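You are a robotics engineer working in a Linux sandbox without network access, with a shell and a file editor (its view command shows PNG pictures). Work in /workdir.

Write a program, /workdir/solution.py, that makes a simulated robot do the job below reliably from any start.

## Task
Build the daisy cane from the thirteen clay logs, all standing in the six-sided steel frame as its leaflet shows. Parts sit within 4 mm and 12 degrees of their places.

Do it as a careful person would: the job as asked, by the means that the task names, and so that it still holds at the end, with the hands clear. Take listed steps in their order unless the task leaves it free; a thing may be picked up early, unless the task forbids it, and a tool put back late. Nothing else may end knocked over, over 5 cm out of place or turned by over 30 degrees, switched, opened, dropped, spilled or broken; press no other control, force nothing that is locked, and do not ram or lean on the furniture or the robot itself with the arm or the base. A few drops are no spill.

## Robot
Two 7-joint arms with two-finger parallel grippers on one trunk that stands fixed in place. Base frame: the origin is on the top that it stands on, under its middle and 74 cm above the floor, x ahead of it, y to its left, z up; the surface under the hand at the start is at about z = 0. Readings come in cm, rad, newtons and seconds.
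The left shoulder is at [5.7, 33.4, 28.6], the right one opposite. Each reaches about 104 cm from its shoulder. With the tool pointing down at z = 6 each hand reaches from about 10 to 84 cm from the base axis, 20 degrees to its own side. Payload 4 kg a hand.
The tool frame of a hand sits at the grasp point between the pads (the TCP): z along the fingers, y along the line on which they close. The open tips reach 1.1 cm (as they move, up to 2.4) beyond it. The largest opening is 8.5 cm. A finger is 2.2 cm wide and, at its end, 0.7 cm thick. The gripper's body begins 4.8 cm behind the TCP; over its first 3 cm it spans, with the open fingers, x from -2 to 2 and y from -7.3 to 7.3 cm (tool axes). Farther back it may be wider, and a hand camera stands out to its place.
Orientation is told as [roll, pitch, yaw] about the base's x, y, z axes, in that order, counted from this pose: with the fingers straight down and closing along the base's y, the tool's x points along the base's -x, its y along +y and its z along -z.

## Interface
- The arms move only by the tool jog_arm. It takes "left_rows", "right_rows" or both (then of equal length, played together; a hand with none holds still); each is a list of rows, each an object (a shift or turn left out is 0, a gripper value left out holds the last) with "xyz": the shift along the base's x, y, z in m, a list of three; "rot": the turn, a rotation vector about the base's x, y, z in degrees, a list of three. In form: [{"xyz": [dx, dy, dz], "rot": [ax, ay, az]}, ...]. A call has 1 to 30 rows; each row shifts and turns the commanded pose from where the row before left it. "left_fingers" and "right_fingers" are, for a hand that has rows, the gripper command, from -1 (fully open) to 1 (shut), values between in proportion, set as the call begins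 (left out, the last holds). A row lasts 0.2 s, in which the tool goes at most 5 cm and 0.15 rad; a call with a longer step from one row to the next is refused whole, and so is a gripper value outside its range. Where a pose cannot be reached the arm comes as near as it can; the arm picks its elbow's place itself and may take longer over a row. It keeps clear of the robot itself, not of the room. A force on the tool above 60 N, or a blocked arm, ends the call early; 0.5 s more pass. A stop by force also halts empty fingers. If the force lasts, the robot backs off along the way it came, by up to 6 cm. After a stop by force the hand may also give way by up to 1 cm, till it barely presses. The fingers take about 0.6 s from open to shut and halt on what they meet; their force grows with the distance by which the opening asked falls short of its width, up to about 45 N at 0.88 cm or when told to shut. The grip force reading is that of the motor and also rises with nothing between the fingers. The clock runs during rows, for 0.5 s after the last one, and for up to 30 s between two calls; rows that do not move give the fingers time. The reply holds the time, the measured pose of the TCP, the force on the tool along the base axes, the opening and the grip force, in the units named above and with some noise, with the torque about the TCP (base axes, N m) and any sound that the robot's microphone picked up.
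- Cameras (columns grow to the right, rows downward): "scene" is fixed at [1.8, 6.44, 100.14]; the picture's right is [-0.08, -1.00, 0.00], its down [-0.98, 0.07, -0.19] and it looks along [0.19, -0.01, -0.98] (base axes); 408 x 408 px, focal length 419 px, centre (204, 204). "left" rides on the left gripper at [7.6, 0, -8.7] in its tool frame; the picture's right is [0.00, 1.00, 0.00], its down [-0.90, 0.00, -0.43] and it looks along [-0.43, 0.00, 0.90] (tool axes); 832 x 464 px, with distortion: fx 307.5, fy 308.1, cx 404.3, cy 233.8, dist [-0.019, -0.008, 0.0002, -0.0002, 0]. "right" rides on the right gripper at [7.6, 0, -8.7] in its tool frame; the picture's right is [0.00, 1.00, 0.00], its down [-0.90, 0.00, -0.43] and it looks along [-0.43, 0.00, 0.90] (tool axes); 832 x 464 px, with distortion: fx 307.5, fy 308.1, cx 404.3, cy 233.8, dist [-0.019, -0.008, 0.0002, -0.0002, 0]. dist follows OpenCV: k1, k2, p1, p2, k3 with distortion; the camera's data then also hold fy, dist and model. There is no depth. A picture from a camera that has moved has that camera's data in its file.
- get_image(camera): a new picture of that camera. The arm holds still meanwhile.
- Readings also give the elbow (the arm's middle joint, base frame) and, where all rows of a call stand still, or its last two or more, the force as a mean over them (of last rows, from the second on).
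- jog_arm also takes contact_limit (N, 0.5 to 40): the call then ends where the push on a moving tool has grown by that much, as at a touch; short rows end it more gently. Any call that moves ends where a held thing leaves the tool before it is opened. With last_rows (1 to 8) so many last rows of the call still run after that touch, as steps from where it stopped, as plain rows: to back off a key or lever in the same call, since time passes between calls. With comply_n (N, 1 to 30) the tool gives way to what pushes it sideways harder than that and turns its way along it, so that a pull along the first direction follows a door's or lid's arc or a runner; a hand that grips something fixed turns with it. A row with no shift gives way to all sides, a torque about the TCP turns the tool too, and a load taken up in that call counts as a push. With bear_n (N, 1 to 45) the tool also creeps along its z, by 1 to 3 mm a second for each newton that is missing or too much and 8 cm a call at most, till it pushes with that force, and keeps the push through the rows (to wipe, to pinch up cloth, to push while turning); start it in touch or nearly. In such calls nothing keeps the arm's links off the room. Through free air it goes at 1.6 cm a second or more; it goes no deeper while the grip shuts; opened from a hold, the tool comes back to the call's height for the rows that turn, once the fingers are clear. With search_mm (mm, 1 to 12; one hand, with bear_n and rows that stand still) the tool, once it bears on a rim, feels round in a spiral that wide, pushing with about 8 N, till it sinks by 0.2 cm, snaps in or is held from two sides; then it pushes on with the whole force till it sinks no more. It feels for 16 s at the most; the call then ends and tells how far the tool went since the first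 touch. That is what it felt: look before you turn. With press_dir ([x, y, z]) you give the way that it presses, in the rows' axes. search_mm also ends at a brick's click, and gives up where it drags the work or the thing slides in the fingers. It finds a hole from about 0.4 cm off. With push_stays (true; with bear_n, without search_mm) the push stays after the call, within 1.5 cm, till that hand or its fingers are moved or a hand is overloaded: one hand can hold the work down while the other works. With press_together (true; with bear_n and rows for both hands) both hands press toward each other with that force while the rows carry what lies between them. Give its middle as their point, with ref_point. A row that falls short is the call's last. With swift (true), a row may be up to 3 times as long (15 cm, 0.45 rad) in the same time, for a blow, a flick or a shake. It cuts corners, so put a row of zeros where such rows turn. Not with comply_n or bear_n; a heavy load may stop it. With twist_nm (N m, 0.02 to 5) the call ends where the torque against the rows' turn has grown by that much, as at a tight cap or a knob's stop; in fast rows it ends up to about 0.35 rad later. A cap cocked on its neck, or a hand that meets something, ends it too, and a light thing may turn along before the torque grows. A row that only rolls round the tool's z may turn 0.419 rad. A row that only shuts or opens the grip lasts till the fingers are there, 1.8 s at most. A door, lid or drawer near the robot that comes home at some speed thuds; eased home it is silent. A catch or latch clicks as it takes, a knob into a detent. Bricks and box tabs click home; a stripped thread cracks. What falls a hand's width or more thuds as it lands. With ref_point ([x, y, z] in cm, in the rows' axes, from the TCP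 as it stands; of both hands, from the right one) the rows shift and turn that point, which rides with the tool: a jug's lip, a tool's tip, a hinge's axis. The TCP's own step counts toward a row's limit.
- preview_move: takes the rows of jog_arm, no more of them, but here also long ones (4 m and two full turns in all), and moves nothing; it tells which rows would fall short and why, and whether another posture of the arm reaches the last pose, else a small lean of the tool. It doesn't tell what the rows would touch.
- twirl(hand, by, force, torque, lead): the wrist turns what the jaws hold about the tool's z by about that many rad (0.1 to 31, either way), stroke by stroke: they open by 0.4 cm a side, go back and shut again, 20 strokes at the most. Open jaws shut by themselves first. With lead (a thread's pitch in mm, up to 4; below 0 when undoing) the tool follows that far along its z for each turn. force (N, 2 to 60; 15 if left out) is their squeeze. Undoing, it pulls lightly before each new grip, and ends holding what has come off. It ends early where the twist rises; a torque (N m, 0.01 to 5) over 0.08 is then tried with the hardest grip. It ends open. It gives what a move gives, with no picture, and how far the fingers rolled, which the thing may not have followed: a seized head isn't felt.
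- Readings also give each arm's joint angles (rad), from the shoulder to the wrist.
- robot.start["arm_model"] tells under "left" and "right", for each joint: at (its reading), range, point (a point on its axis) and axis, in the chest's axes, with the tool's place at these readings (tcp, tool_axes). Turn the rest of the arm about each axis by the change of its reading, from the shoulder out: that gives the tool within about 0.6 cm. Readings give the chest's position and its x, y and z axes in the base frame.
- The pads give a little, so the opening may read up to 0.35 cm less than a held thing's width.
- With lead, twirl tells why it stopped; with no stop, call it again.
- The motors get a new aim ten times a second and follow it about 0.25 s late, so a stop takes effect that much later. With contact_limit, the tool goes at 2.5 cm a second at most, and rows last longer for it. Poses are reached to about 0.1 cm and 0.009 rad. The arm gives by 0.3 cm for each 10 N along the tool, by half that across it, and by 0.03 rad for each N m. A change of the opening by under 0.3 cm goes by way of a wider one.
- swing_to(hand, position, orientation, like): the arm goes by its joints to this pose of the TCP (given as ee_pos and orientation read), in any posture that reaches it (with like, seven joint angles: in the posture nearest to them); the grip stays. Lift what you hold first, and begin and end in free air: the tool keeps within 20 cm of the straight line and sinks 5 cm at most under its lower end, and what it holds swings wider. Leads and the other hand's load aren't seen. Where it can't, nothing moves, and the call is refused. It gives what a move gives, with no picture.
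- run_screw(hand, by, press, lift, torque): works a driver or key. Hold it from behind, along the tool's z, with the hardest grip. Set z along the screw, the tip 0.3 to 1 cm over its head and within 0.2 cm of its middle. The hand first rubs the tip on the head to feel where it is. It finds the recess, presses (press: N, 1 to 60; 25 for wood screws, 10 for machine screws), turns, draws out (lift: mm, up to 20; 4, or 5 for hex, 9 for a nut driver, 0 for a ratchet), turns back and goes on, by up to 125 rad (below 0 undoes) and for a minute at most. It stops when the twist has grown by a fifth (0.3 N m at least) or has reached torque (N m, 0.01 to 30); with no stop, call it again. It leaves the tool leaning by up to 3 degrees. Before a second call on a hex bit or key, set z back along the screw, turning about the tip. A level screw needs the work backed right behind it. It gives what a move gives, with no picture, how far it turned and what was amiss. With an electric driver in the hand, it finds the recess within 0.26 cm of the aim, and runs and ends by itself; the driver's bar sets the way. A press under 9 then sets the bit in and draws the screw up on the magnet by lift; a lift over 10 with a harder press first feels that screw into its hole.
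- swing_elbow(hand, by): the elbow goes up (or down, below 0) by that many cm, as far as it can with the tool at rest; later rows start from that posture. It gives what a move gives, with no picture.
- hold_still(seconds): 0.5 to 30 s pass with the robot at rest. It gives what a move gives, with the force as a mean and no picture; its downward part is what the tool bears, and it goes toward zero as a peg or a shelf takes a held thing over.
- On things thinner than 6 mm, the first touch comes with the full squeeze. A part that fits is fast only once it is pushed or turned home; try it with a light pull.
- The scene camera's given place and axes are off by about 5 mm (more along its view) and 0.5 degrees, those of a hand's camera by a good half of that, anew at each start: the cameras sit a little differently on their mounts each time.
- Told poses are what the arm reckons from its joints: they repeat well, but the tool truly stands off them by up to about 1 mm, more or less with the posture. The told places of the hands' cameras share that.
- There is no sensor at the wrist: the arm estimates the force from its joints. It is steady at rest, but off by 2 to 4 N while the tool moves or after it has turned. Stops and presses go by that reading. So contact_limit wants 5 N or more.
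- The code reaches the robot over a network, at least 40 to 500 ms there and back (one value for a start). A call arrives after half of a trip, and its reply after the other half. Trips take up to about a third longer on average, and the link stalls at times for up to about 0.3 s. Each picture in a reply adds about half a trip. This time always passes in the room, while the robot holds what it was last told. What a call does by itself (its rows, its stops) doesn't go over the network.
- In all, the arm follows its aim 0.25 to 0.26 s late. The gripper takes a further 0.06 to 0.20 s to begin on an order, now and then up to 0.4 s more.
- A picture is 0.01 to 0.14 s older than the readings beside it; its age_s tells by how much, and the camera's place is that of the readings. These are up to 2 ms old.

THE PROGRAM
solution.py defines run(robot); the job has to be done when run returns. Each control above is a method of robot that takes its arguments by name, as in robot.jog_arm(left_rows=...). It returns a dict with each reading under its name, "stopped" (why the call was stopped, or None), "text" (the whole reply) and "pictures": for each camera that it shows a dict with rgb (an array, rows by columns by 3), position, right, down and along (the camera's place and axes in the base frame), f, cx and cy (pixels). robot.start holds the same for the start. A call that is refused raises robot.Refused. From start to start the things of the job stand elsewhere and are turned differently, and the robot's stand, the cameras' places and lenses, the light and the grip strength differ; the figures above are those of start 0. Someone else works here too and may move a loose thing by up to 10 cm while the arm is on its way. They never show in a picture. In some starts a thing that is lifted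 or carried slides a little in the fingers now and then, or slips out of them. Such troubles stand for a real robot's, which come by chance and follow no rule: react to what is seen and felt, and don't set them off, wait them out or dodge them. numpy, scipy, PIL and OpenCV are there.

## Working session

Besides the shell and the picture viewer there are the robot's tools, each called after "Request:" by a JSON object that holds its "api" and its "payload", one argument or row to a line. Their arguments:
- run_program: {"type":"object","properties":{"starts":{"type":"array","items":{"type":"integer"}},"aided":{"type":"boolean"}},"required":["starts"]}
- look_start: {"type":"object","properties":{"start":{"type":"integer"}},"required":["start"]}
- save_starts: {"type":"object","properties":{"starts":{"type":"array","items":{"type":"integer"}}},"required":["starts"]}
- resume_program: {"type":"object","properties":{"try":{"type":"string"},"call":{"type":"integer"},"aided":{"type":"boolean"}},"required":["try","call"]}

Start 0 reads:
time_s: 0.0
left_ee_pos: [45.79, 29.36, 27.49]
left_orientation: [0.0, -0.002, 0.002]
left_contact_force: [0.0, 0.0, 0.0]
left_torque: [0.0, 0.0, 0.0]
left_grip_width: 8.53
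left_gripper_force: 0.0
left_joint angles: [-0.684, 0.476, -1.15, 1.649, 0.449, 1.311, 2.597]
left_elbow: [20.0, 45.61, 66.21]
right_ee_pos: [37.44, -3.67, 34.14]
right_orientation: [-0.002, 0.002, -0.002]
right_contact_force: [0.0, 0.0, 0.0]
right_torque: [0.0, 0.0, 0.0]
right_grip_width: 8.53
right_gripper_force: 0.0
right_joint angles: [0.71, 0.286, -0.052, 1.408, 0.014, 1.449, 2.377]
right_elbow: [15.41, -25.71, 69.01]
chest position: [-0.0, 0.02, 28.57]
chest axes: [[1.0, 0.0004, 0.0], [-0.0004, 1.0, 0.0], [0.0, 0.0, 1.0]]
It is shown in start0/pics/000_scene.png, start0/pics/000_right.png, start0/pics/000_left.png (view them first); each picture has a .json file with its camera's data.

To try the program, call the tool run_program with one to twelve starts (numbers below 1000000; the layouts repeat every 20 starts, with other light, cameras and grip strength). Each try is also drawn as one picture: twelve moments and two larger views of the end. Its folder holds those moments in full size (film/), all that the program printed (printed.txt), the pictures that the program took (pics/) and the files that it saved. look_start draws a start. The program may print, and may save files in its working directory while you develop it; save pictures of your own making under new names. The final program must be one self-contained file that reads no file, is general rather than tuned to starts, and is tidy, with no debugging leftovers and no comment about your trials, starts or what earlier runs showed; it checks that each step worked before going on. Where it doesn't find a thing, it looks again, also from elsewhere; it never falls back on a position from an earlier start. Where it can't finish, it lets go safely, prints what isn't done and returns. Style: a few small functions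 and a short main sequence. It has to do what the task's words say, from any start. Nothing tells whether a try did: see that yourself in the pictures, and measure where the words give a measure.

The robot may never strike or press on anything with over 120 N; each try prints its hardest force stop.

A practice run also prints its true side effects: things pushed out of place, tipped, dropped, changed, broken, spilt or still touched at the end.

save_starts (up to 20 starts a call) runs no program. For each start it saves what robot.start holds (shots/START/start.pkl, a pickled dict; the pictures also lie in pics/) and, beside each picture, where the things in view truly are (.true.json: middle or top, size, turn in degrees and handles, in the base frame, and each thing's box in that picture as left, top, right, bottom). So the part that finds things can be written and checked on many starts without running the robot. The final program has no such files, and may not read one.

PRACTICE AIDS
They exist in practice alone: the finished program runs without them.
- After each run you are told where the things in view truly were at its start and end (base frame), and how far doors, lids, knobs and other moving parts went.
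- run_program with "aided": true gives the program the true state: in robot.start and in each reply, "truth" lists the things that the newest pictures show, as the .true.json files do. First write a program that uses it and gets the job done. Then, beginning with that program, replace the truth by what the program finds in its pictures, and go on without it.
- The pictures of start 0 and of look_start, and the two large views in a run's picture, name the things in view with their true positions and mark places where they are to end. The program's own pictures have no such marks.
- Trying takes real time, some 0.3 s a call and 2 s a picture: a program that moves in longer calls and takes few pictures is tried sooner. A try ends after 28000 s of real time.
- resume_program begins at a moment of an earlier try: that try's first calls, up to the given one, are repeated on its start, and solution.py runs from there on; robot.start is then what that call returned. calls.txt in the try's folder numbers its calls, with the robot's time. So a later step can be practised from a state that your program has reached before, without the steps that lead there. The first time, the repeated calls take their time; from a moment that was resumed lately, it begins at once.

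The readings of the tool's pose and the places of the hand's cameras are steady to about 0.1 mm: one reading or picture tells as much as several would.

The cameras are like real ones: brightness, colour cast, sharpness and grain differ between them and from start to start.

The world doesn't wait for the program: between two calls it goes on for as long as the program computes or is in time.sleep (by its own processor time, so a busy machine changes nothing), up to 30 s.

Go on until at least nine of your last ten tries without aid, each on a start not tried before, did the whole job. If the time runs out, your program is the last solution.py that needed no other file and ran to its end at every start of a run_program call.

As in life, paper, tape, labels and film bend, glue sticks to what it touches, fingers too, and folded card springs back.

```bash
cd /workdir; ls -laR . | head -50; cat start0/pics/*.json; nproc; free -g
```

```text
.:
total 16
drwxr-xr-x  4 agent agent 4096 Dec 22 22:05 .
drwxr-xr-x 22 root  root  4096 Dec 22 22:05 ..
drwxr-xr-x  2 agent agent 4096 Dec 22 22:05 pics
drwxr-xr-x  3 agent agent 4096 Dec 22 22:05 start0

./pics:
total 8
drwxr-xr-x 2 agent agent 4096 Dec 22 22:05 .
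drwxr-xr-x 4 agent agent 4096 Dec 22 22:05 ..

./start0:
total 12
drwxr-xr-x 3 agent agent 4096 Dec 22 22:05 .
drwxr-xr-x 4 agent agent 4096 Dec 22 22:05 ..
drwxr-xr-x 2 agent agent 4096 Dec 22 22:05 pics

./start0/pics:
total 1284
drwxr-xr-x 2 agent agent   4096 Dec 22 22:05 .
drwxr-xr-x 3 agent agent   4096 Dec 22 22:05 ..
-rw-r--r-- 1 agent agent    271 Jan  1  1970 000_left.json
-rw-r--r-- 1 agent agent 472620 Jan  1  1970 000_left.png
-rw-r--r-- 1 agent agent    270 Jan  1  1970 000_right.json
-rw-r--r-- 1 agent agent 561399 Jan  1  1970 000_right.png
-rw-r--r-- 1 agent agent    194 Jan  1  1970 000_scene.json
-rw-r--r-- 1 agent agent 250443 Jan  1  1970 000_scene.png
{"position": [38.15, 29.32, 36.11], "right": [-0.0021, 1.0, -0.0007], "down": [0.9021, 0.0022, 0.4315], "along": [0.4316, 0.0002, -0.9021], "f": 307.5, "cx": 404.3, "cy": 233.8, "fy": 308.1, "dist": [-0.019, -0.008, 0.0002, -0.0002, 0], "model": "radial", "age_s": 0.111}{"position": [29.69, -3.64, 42.85], "right": [0.0016, 1.0, -0.0015], "down": [0.903, -0.0008, 0.4297], "along": [0.4297, -0.0021, -0.903], "f": 307.5, "cx": 404.3, "cy": 233.8, "fy": 308.1, "dist": [-0.019, -0.008, 0.0002, -0.0002, 0], "model": "radial", "age_s": 0.098}{"position": [1.8, 6.44, 100.14], "right": [-0.0758, -0.9971, 0.0], "down": [-0.9791, 0.0744, -0.1893], "along": [0.1888, -0.0143, -0.9819], "f": 419.4, "cx": 204.0, "cy": 204.0, "age_s": 0.109}2
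               total        used        free      shared  buff/cache   available
Mem:               3           0           3           0           0           3
Swap:              0           0           0
```

View /workdir/start0/pics/000_scene.png

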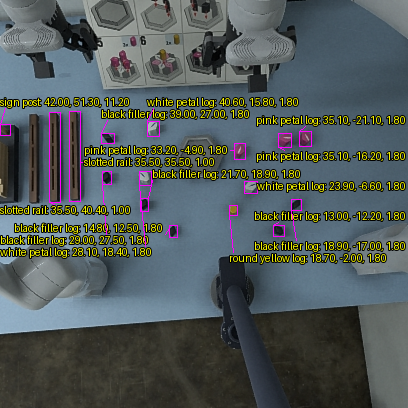

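View /workdir/start0/pics/000_right.png

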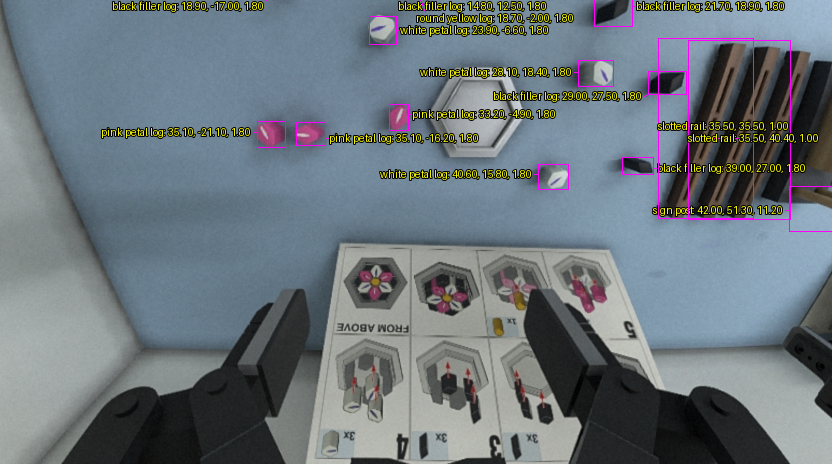

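View /workdir/start0/pics/000_left.png

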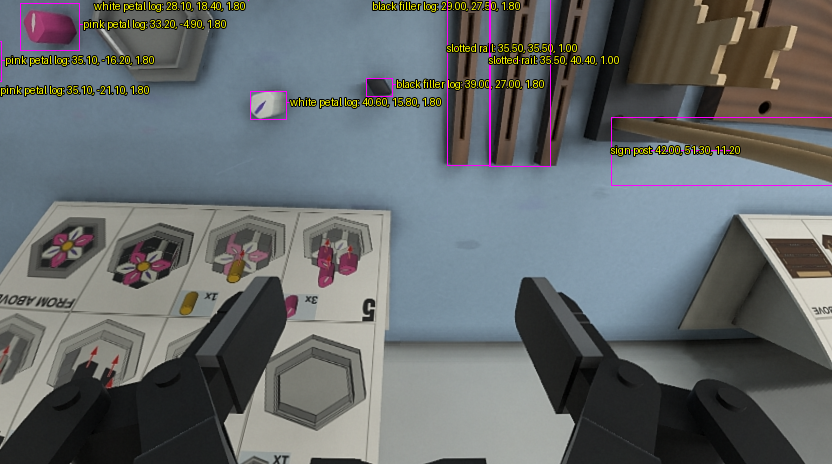

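Request:
{"api": "save_starts", "payload": {
  "starts": [0,1,2,3,4,5,6,7,8,9,10,11,12,13,14,15,16,17,18,19]
}}

```text
shots/0: start.pkl, pics/000_scene.true.json, pics/000_right.true.json, pics/000_left.true.json
shots/1: start.pkl, pics/000_scene.true.json, pics/000_right.true.json, pics/000_left.true.json
shots/2: start.pkl, pics/000_scene.true.json, pics/000_right.true.json, pics/000_left.true.json
shots/3: start.pkl, pics/000_scene.true.json, pics/000_right.true.json, pics/000_left.true.json
shots/4: start.pkl, pics/000_scene.true.json, pics/000_right.true.json, pics/000_left.true.json
shots/5: start.pkl, pics/000_scene.true.json, pics/000_right.true.json, pics/000_left.true.json
shots/6: start.pkl, pics/000_scene.true.json, pics/000_right.true.json, pics/000_left.true.json
shots/7: start.pkl, pics/000_scene.true.json, pics/000_right.true.json, pics/000_left.true.json
shots/8: start.pkl, pics/000_scene.true.json, pics/000_right.true.json, pics/000_left.true.json
shots/9: start.pkl, pics/000_scene.true.json, pics/000_right.true.json, pics/000_left.true.json
shots/10: start.pkl, pics/000_scene.true.json, pics/000_right.true.json, pics/000_left.true.json
shots/11: start.pkl, pics/000_scene.true.json, pics/000_right.true.json, pics/000_left.true.json
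shots/12: start.pkl, pics/000_scene.true.json, pics/000_right.true.json, pics/000_left.true.json
shots/13: start.pkl, pics/000_scene.true.json, pics/000_right.true.json, pics/000_left.true.json
shots/14: start.pkl, pics/000_scene.true.json, pics/000_right.true.json, pics/000_left.true.json
shots/15: start.pkl, pics/000_scene.true.json, pics/000_right.true.json, pics/000_left.true.json
shots/16: start.pkl, pics/000_scene.true.json, pics/000_right.true.json, pics/000_left.true.json
shots/17: start.pkl, pics/000_scene.true.json, pics/000_right.true.json, pics/000_left.true.json
shots/18: start.pkl, pics/000_scene.true.json, pics/000_right.true.json, pics/000_left.true.json
shots/19: start.pkl, pics/000_scene.true.json, pics/000_right.true.json, pics/000_left.true.json
```

Request:
{"api": "look_start", "payload": {
  "start": 1
}}

```text
time_s: 0.0
left_ee_pos: [40.28, 22.22, 30.56]
left_orientation: [0.0, 0.0, 0.002]
left_contact_force: [0.0, 0.0, 0.0]
left_torque: [0.0, 0.0, 0.0]
left_grip_width: 8.51
left_gripper_force: 0.1
left_joint angles: [-0.684, 0.525, -1.511, 1.688, 0.531, 1.44, 2.246]
left_elbow: [21.21, 46.9, 65.3]
right_ee_pos: [44.4, -12.03, 31.61]
right_orientation: [0.0, 0.0, 0.0]
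right_contact_force: [0.0, 0.0, 0.0]
right_torque: [0.0, 0.0, 0.0]
right_grip_width: 8.51
right_gripper_force: 0.1
right_joint angles: [0.065, 0.38, -0.639, 1.436, 0.227, 1.398, 2.435]
right_elbow: [21.31, -32.72, 67.8]
chest position: [-0.0, 0.01, 28.59]
chest axes: [[1.0, 0.0, 0.0], [0.0, 1.0, 0.0], [0.0, 0.0, 1.0]]
pictures: runs/002_start1/pics/000_scene.png, runs/002_start1/pics/000_right.png, runs/002_start1/pics/000_left.png
```

```bash
cd /workdir; ls -R shots/0; cat shots/0/pics/000_scene.true.json; echo; python3 -c "
import pickle
d=pickle.load(open('shots/0/start.pkl','rb'))
for k,v in d.items():
    if k=='pictures':
        for c,p in v.items(): print(c,{a:(b if a!='rgb' else b.shape) for a,b in p.items()})
    else: print(k,v)
"; python3 -c "import cv2,scipy,numpy,sys; print(cv2.__version__,scipy.__version__,numpy.__version__,sys.version)"; pip list 2>/dev/null
```

```text
shots/0:
pics
start.pkl

shots/0/pics:
000_left.json
000_left.png
000_left.true.json
000_right.json
000_right.png
000_right.true.json
000_scene.json
000_scene.png
000_scene.true.json
{"time_s": 0.0, "things": [{"name": "black filler log", "centre": [14.8, 12.5, 1.8], "size": [1.6, 2.6, 3.6], "yaw": 71.0, "tilt": 0, "foot_top_z": [0.0, 3.6], "box": [169, 225, 177, 237]}, {"name": "black filler log", "centre": [29.0, 27.5, 1.8], "size": [1.6, 2.6, 3.6], "yaw": -113.0, "tilt": 0, "foot_top_z": [0.0, 3.6], "box": [102, 171, 111, 184]}, {"name": "black filler log", "centre": [13.0, -12.2, 1.8], "size": [1.6, 2.6, 3.6], "yaw": 126.0, "tilt": 0, "foot_top_z": [0.0, 3.6], "box": [273, 225, 284, 236]}, {"name": "black filler log", "centre": [21.7, 18.9, 1.8], "size": [1.6, 2.6, 3.6], "yaw": -118.0, "tilt": 0, "foot_top_z": [0.0, 3.6], "box": [140, 198, 148, 211]}, {"name": "black filler log", "centre":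 [18.9, -17.0, 1.8], "size": [1.6, 2.6, 3.6], "yaw": 53.0, "tilt": 0, "foot_top_z": [0.0, 3.6], "box": [291, 199, 301, 210]}, {"name": "black filler log", "centre": [39.0, 27.0, 1.8], "size": [1.6, 2.6, 3.6], "yaw": 153.0, "tilt": 0, "foot_top_z": [0.0, 3.6], "box": [101, 133, 114, 143]}, {"name": "white petal log", "centre": [28.1, 18.4, 1.8], "size": [2.8, 2.3, 3.6], "yaw": -139.0, "tilt": 0, "foot_top_z": [0.0, 3.6], "box": [139, 171, 151, 185]}, {"name": "pink petal log", "centre": [35.1, -16.2, 1.8], "size": [2.8, 2.3, 3.6], "yaw": 85.0, "tilt": 0, "foot_top_z": [0.0, 3.6], "box": [278, 133, 291, 147]}, {"name": "white petal log", "centre": [40.6, 15.8, 1.8], "size": [2.8, 2.3, 3.6], "yaw": 133.0, "tilt": 0, "foot_top_z": [0.0, 3.6], "box": [147, 121, 159, 136]}, {"name": "pink petal log", "centre": [35.1, -21.1, 1.8], "size": [2.8, 2.3, 3.6], "yaw": 22.0, "tilt": 0, "foot_top_z": [0.0, 3.6], "box": [299, 131, 311, 146]}, {"name": "white petal log", "centre": [23.9, -6.6, 1.8], "size": [2.8, 2.3, 3.6], "yaw": 105.0, "tilt": 0, "foot_top_z": [0.0, 3.6], "box": [244, 181, 257, 193]}, {"name": "pink petal log", "centre": [33.2, -4.9, 1.8], "size": [2.8, 2.3, 3.6], "yaw": -24.0, "tilt": 0, "foot_top_z": [0.0, 3.6], "box": [234, 143, 245, 159]}, {"name": "round yellow log", "centre": [18.7, -2.0, 1.8], "size": [1.8, 1.8, 3.6], "yaw": -14.0, "tilt": 0, "foot_top_z": [0.0, 3.6], "box": [229, 205, 237, 215]}, {"name": "sign post", "centre": [42.0, 51.3, 11.2], "size": [1.2, 1.2, 21.2], "yaw": -90.0, "tilt": 0, "foot_top_z": [0.6, 21.8], "box": [0, 124, 10, 135]}, {"name": "slotted rail", "centre": [35.5, 35.5, 1.0], "size": [22.4, 1.8, 1.9], "yaw": 0.0, "tilt": 0, "foot_top_z": [0.0, 1.9], "box": [69, 111, 80, 201]}, {"name": "slotted rail", "centre": [35.5, 40.4, 1.0], "size":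 [22.4, 1.8, 1.9], "yaw": 0.0, "tilt": 0, "foot_top_z": [0.0, 1.9], "box": [49, 112, 60, 202]}]}
stopped None
text time_s: 0.0
left_ee_pos: [45.79, 29.36, 27.49]
left_orientation: [0.0, -0.002, 0.002]
left_contact_force: [0.0, 0.0, 0.0]
left_torque: [0.0, 0.0, 0.0]
left_grip_width: 8.53
left_gripper_force: 0.0
left_joint angles: [-0.684, 0.476, -1.15, 1.649, 0.449, 1.311, 2.597]
left_elbow: [20.0, 45.61, 66.21]
right_ee_pos: [37.44, -3.67, 34.14]
right_orientation: [-0.002, 0.002, -0.002]
right_contact_force: [0.0, 0.0, 0.0]
right_torque: [0.0, 0.0, 0.0]
right_grip_width: 8.53
right_gripper_force: 0.0
right_joint angles: [0.71, 0.286, -0.052, 1.408, 0.014, 1.449, 2.377]
right_elbow: [15.41, -25.71, 69.01]
chest position: [-0.0, 0.02, 28.57]
chest axes: [[1.0, 0.0004, 0.0], [-0.0004, 1.0, 0.0], [0.0, 0.0, 1.0]]
time_s 0.0
left_ee_pos [45.79, 29.36, 27.49]
left_orientation [0.0, -0.002, 0.002]
left_contact_force [0.0, 0.0, 0.0]
left_torque [0.0, 0.0, 0.0]
left_grip_width 8.53
left_gripper_force 0.0
left_joint angles [-0.684, 0.476, -1.15, 1.649, 0.449, 1.311, 2.597]
left_elbow [20.0, 45.61, 66.21]
right_ee_pos [37.44, -3.67, 34.14]
right_orientation [-0.002, 0.002, -0.002]
right_contact_force [0.0, 0.0, 0.0]
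right_torque [0.0, 0.0, 0.0]
right_grip_width 8.53
right_gripper_force 0.0
right_joint angles [0.71, 0.286, -0.052, 1.408, 0.014, 1.449, 2.377]
right_elbow [15.41, -25.71, 69.01]
chest position [-0.0, 0.02, 28.57]
chest axes [[1.0, 0.0004, 0.0], [-0.0004, 1.0, 0.0], [0.0, 0.0, 1.0]]
scene {'position': array([  1.8 ,   6.44, 100.14]), 'right': array([-0.0758, -0.9971,  0.    ]), 'down': array([-0.9791,  0.0744, -0.1893]), 'along': array([ 0.1888, -0.0143, -0.9819]), 'f': 419.4, 'cx': 204.0, 'cy': 204.0, 'age_s': 0.109, 'rgb': (408, 408, 3)}
right {'position': array([29.69, -3.64, 42.85]), 'right': array([ 0.0016,  1.    , -0.0015]), 'down': array([ 9.030e-01, -8.000e-04,  4.297e-01]), 'along': array([ 0.4297, -0.0021, -0.903 ]), 'f': 307.5, 'cx': 404.3, 'cy': 233.8, 'fy': 308.1, 'dist': array([-0.019 , -0.008 ,  0.0002, -0.0002,  0.    ]), 'model': 'radial', 'age_s': 0.098, 'rgb': (464, 832, 3)}
left {'position': array([38.15, 29.32, 36.11]), 'right': array([-2.1e-03,  1.0e+00, -7.0e-04]), 'down': array([0.9021, 0.0022, 0.4315]), 'along': array([ 4.316e-01,  2.000e-04, -9.021e-01]), 'f': 307.5, 'cx': 404.3, 'cy': 233.8, 'fy': 308.1, 'dist': array([-0.019 , -0.008 ,  0.0002, -0.0002,  0.    ]), 'model': 'radial', 'age_s': 0.111, 'rgb': (464, 832, 3)}
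arm_model {'left': {'at': [-0.68504, 0.477, -1.15087, 1.64934, 0.4489, 1.31039, 2.5974], 'range': [[-3.05433, 3.05433], [-2.19911, 2.19911], [-3.05433, 3.05433], [0.03491, 2.53073], [-3.05433, 3.05433], [-2.04204, 2.04204], [-3.05433, 3.05433]], 'point': [[6.0, 33.0, -12.83], [5.66, 33.42, 0.0], [12.74, 40.02, 18.69], [19.98, 45.6, 37.65], [37.0, 34.67, 32.57], [45.75, 29.36, 29.86], [45.76, 29.34, 13.11]], 'axis': [[0.0, 0.0, -1.0], [-0.6327, 0.7744, 0.0], [0.3556, 0.2905, 0.8884], [0.3703, 0.8289, -0.4193], [0.8276, -0.4993, -0.2564], [0.5167, 0.8562, 0.0002], [0.0011, -0.0004, -1.0]], 'slides': [False, False, False, False, False, False, False], 'tcp': [45.78, 29.34, -1.09], 'tool_axes': [[-1.0, -0.0012, -0.0011], [-0.0012, 1.0, -0.0004], [0.0011, -0.0004, -1.0]]}, 'right': {'at': [0.7107, 0.28658, -0.05149, 1.40831, 0.01484, 1.44862, 2.37696], 'range': [[-3.05433, 3.05433], [-2.19911, 2.19911], [-3.05433, 3.05433], [0.03491, 2.53073], [-3.05433, 3.05433], [-2.04204, 2.04204], [-3.05433, 3.05433]], 'point': [[6.0, -33.0, -12.83], [6.35, -33.41, 0.0], [11.27, -30.01, 20.18], [15.34, -25.67, 40.37], [29.87, -10.93, 37.81], [37.46, -3.66, 36.5], [37.43, -3.67, 19.76]], 'axis': [[0.0, 0.0, 1.0], [-0.6523, 0.7579, 0.0], [-0.2142, -0.1844, -0.9592], [-0.6889, 0.7247, 0.0145], [-0.718, -0.685, 0.1234], [-0.6903, 0.7235, -0.0002], [0.001, 0.0012, 1.0]], 'slides': [False, False, False, False, False, False, False], 'tcp': [37.42, -3.69, 5.55], 'tool_axes': [[-1.0, 0.0028, 0.001], [0.0028, 1.0, -0.0012], [-0.001, -0.0012, -1.0]]}}
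4.12.0 1.16.1 2.3.5 3.13.15 (main, Aug  5 2026, 12:25:43) [GCC 15.3.0]
```

View /workdir/runs/002_start1/pics/000_scene.png

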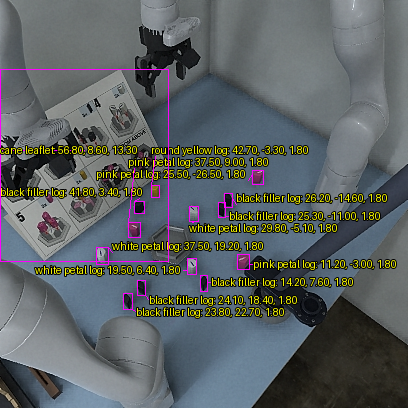

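View /workdir/runs/002_start1/pics/000_right.png

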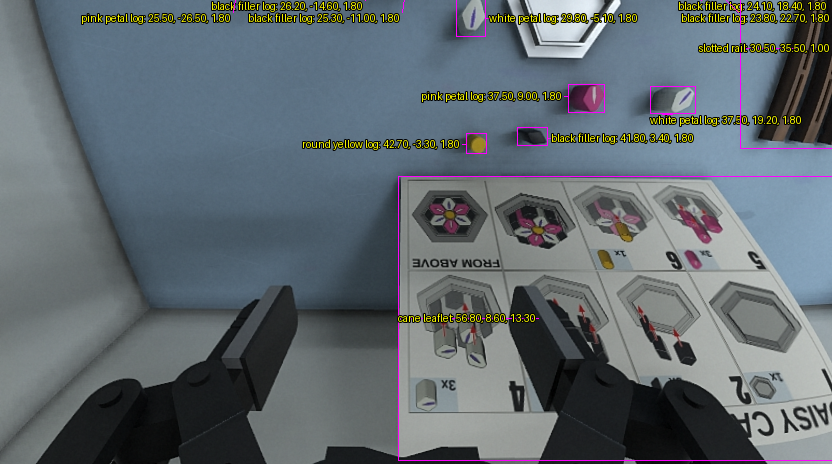

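```bash
cd /workdir; mkdir -p dev; cat > dev/over.py <<'E'
import pickle,json,numpy as np,cv2
ims=[];rs=[]
for s in range(20):
    d=pickle.load(open(f'shots/{s}/start.pkl','rb'))
    p=d['pictures']['scene']
    print(s,'scene',p['position'],p['along'],p['f'],p['rgb'].shape,'L',d['left_ee_pos'],'R',d['right_ee_pos'],d['chest position'], d['pictures']['right']['f'],d['pictures']['right']['rgb'].shape, d['pictures']['right']['dist'])
    th={}
    for c in ('scene','left','right'):
        for t in json.load(open(f'shots/{s}/pics/000_{c}.true.json'))['things']:
            th[(t['name'],tuple(t.get('centre',t.get('top',[]))))]=t
    for k,t in th.items():
        if 'log' not in t['name']: print('    ',{a:b for a,b in t.items() if a!='box'})
    L=np.array([t['centre'] for t in th.values() if 'log' in t['name']])
    D=np.linalg.norm(L[:,None]-L[None],axis=2)+np.eye(len(L))*99
    print('    logs',len(L),L.min(0),L.max(0),D.min(), {(t['name'],tuple(t['size'])) for t in th.values() if 'log' in t['name']})
    im=cv2.resize(p['rgb'],(408,408)).copy(); cv2.putText(im,str(s),(5,20),0,0.7,(255,255,0),2); ims.append(im)
cv2.imwrite('dev/scenes.png',np.vstack([np.hstack(ims[i:i+5]) for i in range(0,20,5)])[...,::-1])
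E
python3 dev/over.py
```

```text
0 scene [  1.8    6.44 100.14] [ 0.1888 -0.0143 -0.9819] 419.4 (408, 408, 3) L [45.79, 29.36, 27.49] R [37.44, -3.67, 34.14] [-0.0, 0.02, 28.57] 307.5 (464, 832, 3) [-0.019  -0.008   0.0002 -0.0002  0.    ]
     {'name': 'sign post', 'centre': [42.0, 51.3, 11.2], 'size': [1.2, 1.2, 21.2], 'yaw': -90.0, 'tilt': 0, 'foot_top_z': [0.6, 21.8]}
     {'name': 'slotted rail', 'centre': [35.5, 35.5, 1.0], 'size': [22.4, 1.8, 1.9], 'yaw': 0.0, 'tilt': 0, 'foot_top_z': [0.0, 1.9]}
     {'name': 'slotted rail', 'centre': [35.5, 40.4, 1.0], 'size': [22.4, 1.8, 1.9], 'yaw': 0.0, 'tilt': 0, 'foot_top_z': [0.0, 1.9]}
    logs 13 [ 13.  -21.1   1.8] [40.6 27.5  1.8] 4.900000000000002 {('round yellow log', (1.8, 1.8, 3.6)), ('pink petal log', (2.8, 2.3, 3.6)), ('black filler log', (1.6, 2.6, 3.6)), ('white petal log', (2.8, 2.3, 3.6))}
1 scene [-14.17  38.45  89.19] [ 0.4091 -0.4359 -0.8017] 407.9 (408, 408, 3) L [40.28, 22.22, 30.56] R [44.4, -12.03, 31.61] [-0.0, 0.01, 28.59] 307.5 (464, 832, 3) [-0.019  -0.008   0.0002 -0.0002  0.    ]
     {'name': 'cane leaflet', 'centre': [56.8, 8.6, 13.3], 'size': [42.0, 19.3, 26.5], 'yaw': -90.0, 'tilt': 0, 'foot_top_z': [0.0, 26.5]}
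     {'name': 'slotted rail', 'centre': [30.5, 35.5, 1.0], 'size': [22.4, 1.8, 1.9], 'yaw': 0.0, 'tilt': 0, 'foot_top_z': [0.0, 1.9]}
     {'name': 'sign post', 'centre': [37.0, 51.3, 11.2], 'size': [1.2, 1.2, 21.2], 'yaw': -90.0, 'tilt': 0, 'foot_top_z': [0.6, 21.8]}
    logs 13 [ 11.2 -26.5   1.8] [42.7 22.7  1.8] 3.710795063055894 {('round yellow log', (1.8, 1.8, 3.6)), ('pink petal log', (2.8, 2.3, 3.6)), ('black filler log', (1.6, 2.6, 3.6)), ('white petal log', (2.8, 2.3, 3.6))}
2 scene [-14.58 -34.96  71.09] [ 0.5019  0.5858 -0.6364] 393.6 (408, 408, 3) L [50.39, 31.94, 30.49] R [44.77, -10.51, 30.38] [-0.0, -0.01, 28.57] 307.5 (464, 832, 3) [-0.019  -0.008   0.0002 -0.0002  0.    ]
     {'name': 'sign post', 'centre': [42.0, 56.3, 11.2], 'size': [1.2, 1.2, 21.2], 'yaw': -90.0, 'tilt': 0, 'foot_top_z': [0.6, 21.8]}
     {'name': 'cane leaflet', 'centre': [62.4, 10.0, 13.3], 'size': [42.0, 19.3, 26.5], 'yaw': -90.0, 'tilt': 0, 'foot_top_z': [0.0, 26.5]}
     {'name': 'slotted rail', 'centre': [35.5, 40.5, 1.0], 'size': [22.4, 1.8, 1.9], 'yaw': 0.0, 'tilt': 0, 'foot_top_z': [0.0, 1.9]}
    logs 13 [11.5 -9.5  1.8] [47.8 30.8  1.8] 5.333854141237838 {('round yellow log', (1.8, 1.8, 3.6)), ('pink petal log', (2.8, 2.3, 3.6)), ('black filler log', (1.6, 2.6, 3.6)), ('white petal log', (2.8, 2.3, 3.6))}
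3 scene [10.12 46.35 89.02] [ 0.127  -0.4942 -0.86  ] 386.8 (408, 408, 3) L [45.62, 29.45, 27.83] R [44.94, -9.53, 24.29] [-0.01, 0.0, 28.59] 307.5 (464, 832, 3) [-0.019  -0.008   0.0002 -0.0002  0.    ]
     {'name': 'sign post', 'centre': [42.0, 46.3, 11.2], 'size': [1.2, 1.2, 21.2], 'yaw': -90.0, 'tilt': 0, 'foot_top_z': [0.6, 21.8]}
     {'name': 'cane leaflet', 'centre': [62.4, 0.0, 13.3], 'size': [42.0, 19.3, 26.5], 'yaw': -90.0, 'tilt': 0, 'foot_top_z': [0.0, 26.5]}
     {'name': 'sign post', 'centre': [42.0, 50.7, 11.2], 'size': [1.2, 1.2, 21.2], 'yaw': -90.0, 'tilt': 0, 'foot_top_z': [0.6, 21.8]}
    logs 13 [ 14.3 -34.2   1.8] [45.4 26.4  1.8] 6.926037828369117 {('round yellow log', (1.8, 1.8, 3.6)), ('pink petal log', (2.8, 2.3, 3.6)), ('black filler log', (1.6, 2.6, 3.6)), ('white petal log', (2.8, 2.3, 3.6))}
4 scene [-16.83  33.17  81.26] [ 0.538  -0.4428 -0.7173] 524.1 (408, 408, 3) L [43.98, 13.31, 27.19] R [49.71, -35.46, 25.15] [-0.0, 0.02, 28.57] 307.5 (464, 832, 3) [-0.019  -0.008   0.0002 -0.0002  0.    ]
     {'name': 'cane leaflet', 'centre': [62.2, 1.6, 13.3], 'size': [42.0, 19.3, 26.5], 'yaw': -91.0, 'tilt': 0, 'foot_top_z': [0.0, 26.5]}
     {'name': 'steel cane frame', 'centre': [33.0, 0.0, 1.1], 'size': [12.5, 10.8, 2.2], 'yaw': -90.0, 'tilt': 0, 'foot_top_z': [0.0, 2.2]}
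     {'name': 'slotted rail', 'centre': [35.5, 30.5, 1.0], 'size': [22.4, 1.8, 1.9], 'yaw': 0.0, 'tilt': 0, 'foot_top_z': [0.0, 1.9]}
    logs 13 [ 16.8 -26.1   1.8] [46.9 18.4  1.8] 4.491102314577124 {('round yellow log', (1.8, 1.8, 3.6)), ('pink petal log', (2.8, 2.3, 3.6)), ('black filler log', (1.6, 2.6, 3.6)), ('white petal log', (2.8, 2.3, 3.6))}
5 scene [-30.5   59.38  88.03] [ 0.5133 -0.4057 -0.7563] 336.9 (408, 408, 3) L [40.84, 53.2, 31.62] R [37.5, 3.86, 28.45] [0.01, -0.0, 28.57] 307.5 (464, 832, 3) [-0.019  -0.008   0.0002 -0.0002  0.    ]
     {'name': 'sign post', 'centre': [37.0, 61.3, 11.2], 'size': [1.2, 1.2, 21.2], 'yaw': -90.0, 'tilt': 0, 'foot_top_z': [0.6, 21.8]}
     {'name': 'sign post', 'centre': [37.0, 65.7, 11.2], 'size': [1.2, 1.2, 21.2], 'yaw': -90.0, 'tilt': 0, 'foot_top_z': [0.6, 21.8]}
     {'name': 'cane leaflet', 'centre': [55.8, 13.9, 13.3], 'size': [42.0, 19.3, 26.5], 'yaw': -88.0, 'tilt': 0, 'foot_top_z': [0.0, 26.5]}
    logs 13 [  4.2 -15.4   1.8] [41.  41.1  1.8] 4.318564576337841 {('round yellow log', (1.8, 1.8, 3.6)), ('pink petal log', (2.8, 2.3, 3.6)), ('black filler log', (1.6, 2.6, 3.6)), ('white petal log', (2.8, 2.3, 3.6))}
6 scene [-11.55  36.17  89.85] [ 0.4801 -0.4272 -0.7661] 491.2 (408, 408, 3) L [53.48, 9.78, 23.96] R [51.3, -36.42, 31.21] [-0.01, -0.01, 28.58] 307.5 (464, 832, 3) [-0.019  -0.008   0.0002 -0.0002  0.    ]
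     {'name': 'cane leaflet', 'centre': [55.9, -3.9, 13.3], 'size': [42.0, 19.3, 26.5], 'yaw': -89.0, 'tilt': 0, 'foot_top_z': [0.0, 26.5]}
     {'name': 'steel cane frame', 'centre': [28.0, 5.0, 1.1], 'size': [12.5, 10.8, 2.2], 'yaw': -90.0, 'tilt': 0, 'foot_top_z': [0.0, 2.2]}
     {'name': 'slotted rail', 'centre': [30.5, 35.5, 1.0], 'size': [22.4, 1.8, 1.9], 'yaw': 0.0, 'tilt': 0, 'foot_top_z': [0.0, 1.9]}
    logs 13 [ 11.2 -31.3   1.8] [42.3 27.   1.8] 4.588027898781786 {('round yellow log', (1.8, 1.8, 3.6)), ('pink petal log', (2.8, 2.3, 3.6)), ('black filler log', (1.6, 2.6, 3.6)), ('white petal log', (2.8, 2.3, 3.6))}
7 scene [  1.37 -40.43  76.88] [ 0.3998  0.4879 -0.7759] 401.8 (408, 408, 3) L [43.92, 13.63, 28.2] R [49.14, -23.35, 29.75] [0.02, 0.01, 28.58] 307.5 (464, 832, 3) [-0.019  -0.008   0.0002 -0.0002  0.    ]
     {'name': 'cane leaflet', 'centre': [63.1, -1.3, 13.3], 'size': [42.0, 19.3, 26.5], 'yaw': -90.0, 'tilt': 0, 'foot_top_z': [0.0, 26.5]}
     {'name': 'steel cane frame', 'centre': [33.0, 0.0, 1.1], 'size': [12.5, 10.8, 2.2], 'yaw': -90.0, 'tilt': 0, 'foot_top_z': [0.0, 2.2]}
     {'name': 'slotted rail', 'centre': [35.5, 30.5, 1.0], 'size': [22.4, 1.8, 1.9], 'yaw': 0.0, 'tilt': 0, 'foot_top_z': [0.0, 1.9]}
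    logs 13 [ 19.4 -17.7   1.8] [49.8 23.9  1.8] 4.56070170039655 {('round yellow log', (1.8, 1.8, 3.6)), ('pink petal log', (2.8, 2.3, 3.6)), ('black filler log', (1.6, 2.6, 3.6)), ('white petal log', (2.8, 2.3, 3.6))}
8 scene [11.41 75.85 59.48] [ 0.1554 -0.8267 -0.5408] 396.3 (408, 408, 3) L [48.48, 24.59, 27.83] R [44.69, -10.9, 28.08] [-0.0, -0.01, 28.59] 307.5 (464, 832, 3) [-0.019  -0.008   0.0002 -0.0002  0.    ]
     {'name': 'cane leaflet', 'centre': [62.4, 5.0, 13.3], 'size': [42.0, 19.3, 26.5], 'yaw': -90.0, 'tilt': 0, 'foot_top_z': [0.0, 26.5]}
     {'name': 'slotted rail', 'centre': [35.5, 35.5, 1.0], 'size': [22.4, 1.8, 1.9], 'yaw': 0.0, 'tilt': 0, 'foot_top_z': [0.0, 1.9]}
     {'name': 'sign post', 'centre': [42.0, 51.3, 11.2], 'size': [1.2, 1.2, 21.2], 'yaw': -90.0, 'tilt': 0, 'foot_top_z': [0.6, 21.8]}
     {'name': 'steel cane frame', 'centre': [33.0, 5.0, 1.1], 'size': [12.5, 10.8, 2.2], 'yaw': -90.0, 'tilt': 0, 'foot_top_z': [0.0, 2.2]}
    logs 12 [ 14.9 -15.5   1.8] [46.5 27.5  1.8] 5.22398315464359 {('pink petal log', (2.8, 2.3, 3.6)), ('black filler log', (1.6, 2.6, 3.6)), ('white petal log', (2.8, 2.3, 3.6))}
9 scene [-12.05 -42.78  84.85] [ 0.4281  0.5218 -0.7378] 373.2 (408, 408, 3) L [42.99, 16.25, 29.84] R [50.13, -21.21, 30.27] [0.01, -0.01, 28.59] 307.5 (464, 832, 3) [-0.019  -0.008   0.0002 -0.0002  0.    ]
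     {'name': 'cane leaflet', 'centre': [62.4, 0.0, 13.3], 'size': [42.0, 19.3, 26.5], 'yaw': -90.0, 'tilt': 0, 'foot_top_z': [0.0, 26.5]}
     {'name': 'slotted rail', 'centre': [35.5, 30.5, 1.0], 'size': [22.4, 1.8, 1.9], 'yaw': 0.0, 'tilt': 0, 'foot_top_z': [0.0, 1.9]}
     {'name': 'steel cane frame', 'centre': [33.0, 0.0, 1.1], 'size': [12.5, 10.8, 2.2], 'yaw': -90.0, 'tilt': 0, 'foot_top_z': [0.0, 2.2]}
    logs 13 [ 16.4 -29.2   1.8] [47.7 20.6  1.8] 6.129437168288782 {('round yellow log', (1.8, 1.8, 3.6)), ('pink petal log', (2.8, 2.3, 3.6)), ('black filler log', (1.6, 2.6, 3.6)), ('white petal log', (2.8, 2.3, 3.6))}
10 scene [-7.68 45.12 77.45] [ 0.3925 -0.6469 -0.6538] 409.5 (408, 408, 3) L [44.35, 12.1, 32.97] R [46.31, -28.47, 33.0] [-0.0, 0.01, 28.57] 307.5 (464, 832, 3) [-0.019  -0.008   0.0002 -0.0002  0.    ]
     {'name': 'cane leaflet', 'centre': [62.4, -5.0, 13.3], 'size': [42.0, 19.3, 26.5], 'yaw': -90.0, 'tilt': 0, 'foot_top_z': [0.0, 26.5]}
     {'name': 'slotted rail', 'centre': [35.5, 25.5, 1.0], 'size': [22.4, 1.8, 1.9], 'yaw': 0.0, 'tilt': 0, 'foot_top_z': [0.0, 1.9]}
     {'name': 'sign post', 'centre': [42.0, 41.3, 11.2], 'size': [1.2, 1.2, 21.2], 'yaw': -90.0, 'tilt': 0, 'foot_top_z': [0.6, 21.8]}
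    logs 13 [ 11.9 -36.8   1.8] [48.6 16.9  1.8] 5.100980297942741 {('round yellow log', (1.8, 1.8, 3.6)), ('pink petal log', (2.8, 2.3, 3.6)), ('black filler log', (1.6, 2.6, 3.6)), ('white petal log', (2.8, 2.3, 3.6))}
11 scene [ 9.21 -9.82 98.92] [ 0.2313  0.0966 -0.9681] 412.7 (408, 408, 3) L [45.1, 9.31, 31.62] R [46.2, -28.61, 23.98] [-0.01, 0.0, 28.58] 307.5 (464, 832, 3) [-0.019  -0.008   0.0002 -0.0002  0.    ]
     {'name': 'cane leaflet', 'centre': [57.5, -5.8, 13.3], 'size': [42.0, 19.3, 26.5], 'yaw': -90.0, 'tilt': 0, 'foot_top_z': [0.0, 26.5]}
     {'name': 'steel cane frame', 'centre': [28.0, 0.0, 1.1], 'size': [12.5, 10.8, 2.2], 'yaw': -90.0, 'tilt': 0, 'foot_top_z': [0.0, 2.2]}
     {'name': 'slotted rail', 'centre': [30.5, 30.5, 1.0], 'size': [22.4, 1.8, 1.9], 'yaw': 0.0, 'tilt': 0, 'foot_top_z': [0.0, 1.9]}
    logs 13 [ 14.2 -36.6   1.8] [43.2 19.4  1.8] 5.0606323715520025 {('round yellow log', (1.8, 1.8, 3.6)), ('pink petal log', (2.8, 2.3, 3.6)), ('black filler log', (1.6, 2.6, 3.6)), ('white petal log', (2.8, 2.3, 3.6))}
12 scene [ 2.37 -9.63 99.53] [ 0.2438  0.0358 -0.9692] 365.6 (408, 408, 3) L [58.39, 8.27, 26.32] R [44.36, -31.46, 31.57] [-0.01, -0.01, 28.58] 307.5 (464, 832, 3) [-0.019  -0.008   0.0002 -0.0002  0.    ]
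     {'name': 'cane leaflet', 'centre': [57.3, 4.5, 13.3], 'size': [42.0, 19.3, 26.5], 'yaw': -89.0, 'tilt': 0, 'foot_top_z': [0.0, 26.5]}
     {'name': 'steel cane frame', 'centre': [28.0, 0.0, 1.1], 'size': [12.5, 10.8, 2.2], 'yaw': -90.0, 'tilt': 0, 'foot_top_z': [0.0, 2.2]}
     {'name': 'slotted rail', 'centre': [30.5, 30.5, 1.0], 'size': [22.4, 1.8, 1.9], 'yaw': 0.0, 'tilt': 0, 'foot_top_z': [0.0, 1.9]}
    logs 13 [ 10.8 -32.3   1.8] [43.4 23.4  1.8] 5.280151512977633 {('round yellow log', (1.8, 1.8, 3.6)), ('pink petal log', (2.8, 2.3, 3.6)), ('black filler log', (1.6, 2.6, 3.6)), ('white petal log', (2.8, 2.3, 3.6))}
13 scene [ -6.02   4.04 109.9 ] [ 0.2095  0.0108 -0.9777] 468.5 (408, 408, 3) L [52.59, 49.62, 24.09] R [37.56, -1.44, 30.02] [-0.01, 0.01, 28.57] 307.5 (464, 832, 3) [-0.019  -0.008   0.0002 -0.0002  0.    ]
     {'name': 'sign post', 'centre': [37.0, 51.3, 11.2], 'size': [1.2, 1.2, 21.2], 'yaw': -90.0, 'tilt': 0, 'foot_top_z': [0.6, 21.8]}
     {'name': 'sign post', 'centre': [37.0, 55.7, 11.2], 'size': [1.2, 1.2, 21.2], 'yaw': -90.0, 'tilt': 0, 'foot_top_z': [0.6, 21.8]}
     {'name': 'cane leaflet', 'centre': [56.9, 0.3, 13.3], 'size': [42.0, 19.3, 26.5], 'yaw': -89.0, 'tilt': 0, 'foot_top_z': [0.0, 26.5]}
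    logs 13 [  7.4 -19.5   1.8] [41.1 26.4  1.8] 5.0990195135927845 {('round yellow log', (1.8, 1.8, 3.6)), ('pink petal log', (2.8, 2.3, 3.6)), ('black filler log', (1.6, 2.6, 3.6)), ('white petal log', (2.8, 2.3, 3.6))}
14 scene [ 2.07 34.56 76.28] [ 0.3831 -0.5411 -0.7486] 436.0 (408, 408, 3) L [53.87, 7.0, 28.56] R [47.18, -27.01, 32.18] [-0.0, -0.01, 28.59] 307.5 (464, 832, 3) [-0.019  -0.008   0.0002 -0.0002  0.    ]
     {'name': 'cane leaflet', 'centre': [62.5, -13.3, 13.3], 'size': [42.0, 19.3, 26.5], 'yaw': -90.0, 'tilt': 0, 'foot_top_z': [0.0, 26.5]}
     {'name': 'sign post', 'centre': [42.0, 31.3, 11.2], 'size': [1.2, 1.2, 21.2], 'yaw': -90.0, 'tilt': 0, 'foot_top_z': [0.6, 21.8]}
     {'name': 'slotted rail', 'centre': [35.5, 15.5, 1.0], 'size': [22.4, 1.8, 1.9], 'yaw': 0.0, 'tilt': 0, 'foot_top_z': [0.0, 1.9]}
    logs 13 [ 24.2 -49.4   1.8] [46.  10.3  1.8] 6.447480127925946 {('round yellow log', (1.8, 1.8, 3.6)), ('pink petal log', (2.8, 2.3, 3.6)), ('black filler log', (1.6, 2.6, 3.6)), ('white petal log', (2.8, 2.3, 3.6))}
15 scene [12.07 90.16 46.55] [ 0.2469 -0.8916 -0.3795] 560.5 (408, 408, 3) L [40.43, 41.33, 31.16] R [37.59, 0.47, 28.47] [-0.0, 0.02, 28.57] 307.5 (464, 832, 3) [-0.019  -0.008   0.0002 -0.0002  0.    ]
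     {'name': 'sign post', 'centre': [42.0, 56.3, 11.2], 'size': [1.2, 1.2, 21.2], 'yaw': -90.0, 'tilt': 0, 'foot_top_z': [0.6, 21.8]}
     {'name': 'sign post', 'centre': [42.0, 60.7, 11.2], 'size': [1.2, 1.2, 21.2], 'yaw': -90.0, 'tilt': 0, 'foot_top_z': [0.6, 21.8]}
     {'name': 'steel cane frame', 'centre': [33.0, 10.0, 1.1], 'size': [12.5, 10.8, 2.2], 'yaw': -90.0, 'tilt': 0, 'foot_top_z': [0.0, 2.2]}
    logs 13 [13.  -7.3  1.8] [48.3 33.3  1.8] 4.237924020083422 {('round yellow log', (1.8, 1.8, 3.6)), ('pink petal log', (2.8, 2.3, 3.6)), ('black filler log', (1.6, 2.6, 3.6)), ('white petal log', (2.8, 2.3, 3.6))}
16 scene [ 1.73 12.87 92.34] [ 0.3383 -0.2909 -0.895 ] 469.9 (408, 408, 3) L [54.12, 5.25, 31.1] R [43.26, -32.87, 27.17] [-0.0, -0.0, 28.59] 307.5 (464, 832, 3) [-0.019  -0.008   0.0002 -0.0002  0.    ]
     {'name': 'cane leaflet', 'centre': [61.6, -7.8, 13.3], 'size': [42.0, 19.3, 26.5], 'yaw': -91.0, 'tilt': 0, 'foot_top_z': [0.0, 26.5]}
     {'name': 'steel cane frame', 'centre': [33.0, -5.0, 1.1], 'size': [12.5, 10.8, 2.2], 'yaw': -90.0, 'tilt': 0, 'foot_top_z': [0.0, 2.2]}
     {'name': 'slotted rail', 'centre': [35.5, 25.5, 1.0], 'size': [22.4, 1.8, 1.9], 'yaw': 0.0, 'tilt': 0, 'foot_top_z': [0.0, 1.9]}
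    logs 13 [ 10.8 -36.2   1.8] [47.3 16.9  1.8] 5.0000000000000036 {('round yellow log', (1.8, 1.8, 3.6)), ('pink petal log', (2.8, 2.3, 3.6)), ('black filler log', (1.6, 2.6, 3.6)), ('white petal log', (2.8, 2.3, 3.6))}
17 scene [ -7.34 -41.77  79.41] [ 0.4052  0.5301 -0.7449] 458.2 (408, 408, 3) L [40.25, 22.34, 33.9] R [42.59, -17.29, 30.75] [0.0, 0.0, 28.56] 307.5 (464, 832, 3) [-0.019  -0.008   0.0002 -0.0002  0.    ]
     {'name': 'cane leaflet', 'centre': [57.4, 0.0, 13.3], 'size': [42.0, 19.3, 26.5], 'yaw': -90.0, 'tilt': 0, 'foot_top_z': [0.0, 26.5]}
     {'name': 'sign post', 'centre': [37.0, 46.3, 11.2], 'size': [1.2, 1.2, 21.2], 'yaw': -90.0, 'tilt': 0, 'foot_top_z': [0.6, 21.8]}
     {'name': 'slotted rail', 'centre': [30.5, 30.5, 1.0], 'size': [22.4, 1.8, 1.9], 'yaw': 0.0, 'tilt': 0, 'foot_top_z': [0.0, 1.9]}
    logs 13 [  9.5 -17.1   1.8] [44.6 22.   1.8] 5.841232746604092 {('round yellow log', (1.8, 1.8, 3.6)), ('pink petal log', (2.8, 2.3, 3.6)), ('black filler log', (1.6, 2.6, 3.6)), ('white petal log', (2.8, 2.3, 3.6))}
18 scene [-0.16 19.14 94.91] [ 0.2861 -0.1227 -0.9503] 392.2 (408, 408, 3) L [47.13, 32.88, 27.43] R [43.45, -15.15, 32.88] [0.01, -0.0, 28.58] 307.5 (464, 832, 3) [-0.019  -0.008   0.0002 -0.0002  0.    ]
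     {'name': 'sign post', 'centre': [42.0, 56.3, 11.2], 'size': [1.2, 1.2, 21.2], 'yaw': -90.0, 'tilt': 0, 'foot_top_z': [0.6, 21.8]}
     {'name': 'slotted rail', 'centre': [35.5, 40.5, 1.0], 'size': [22.4, 1.8, 1.9], 'yaw': 0.0, 'tilt': 0, 'foot_top_z': [0.0, 1.9]}
     {'name': 'slotted rail', 'centre': [35.5, 45.4, 1.0], 'size': [22.4, 1.8, 1.9], 'yaw': 0.0, 'tilt': 0, 'foot_top_z': [0.0, 1.9]}
    logs 13 [ 14.4 -15.6   1.8] [45.7 33.1  1.8] 4.589117562233506 {('round yellow log', (1.8, 1.8, 3.6)), ('pink petal log', (2.8, 2.3, 3.6)), ('black filler log', (1.6, 2.6, 3.6)), ('white petal log', (2.8, 2.3, 3.6))}
19 scene [-3.57 36.24 80.31] [ 0.3911 -0.4998 -0.7728] 441.8 (408, 408, 3) L [43.19, 15.67, 30.67] R [46.77, -27.62, 32.87] [0.01, 0.0, 28.58] 307.5 (464, 832, 3) [-0.019  -0.008   0.0002 -0.0002  0.    ]
     {'name': 'cane leaflet', 'centre': [62.6, 2.3, 13.3], 'size': [42.0, 19.3, 26.5], 'yaw': -88.0, 'tilt': 0, 'foot_top_z': [0.0, 26.5]}
     {'name': 'steel cane frame', 'centre': [33.0, 5.0, 1.1], 'size': [12.5, 10.8, 2.2], 'yaw': -90.0, 'tilt': 0, 'foot_top_z': [0.0, 2.2]}
     {'name': 'slotted rail', 'centre': [35.5, 35.5, 1.0], 'size': [22.4, 1.8, 1.9], 'yaw': 0.0, 'tilt': 0, 'foot_top_z': [0.0, 1.9]}
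    logs 13 [ 13.2 -28.    1.8] [48.2 21.2  1.8] 5.099019513592785 {('round yellow log', (1.8, 1.8, 3.6)), ('pink petal log', (2.8, 2.3, 3.6)), ('black filler log', (1.6, 2.6, 3.6)), ('white petal log', (2.8, 2.3, 3.6))}
```

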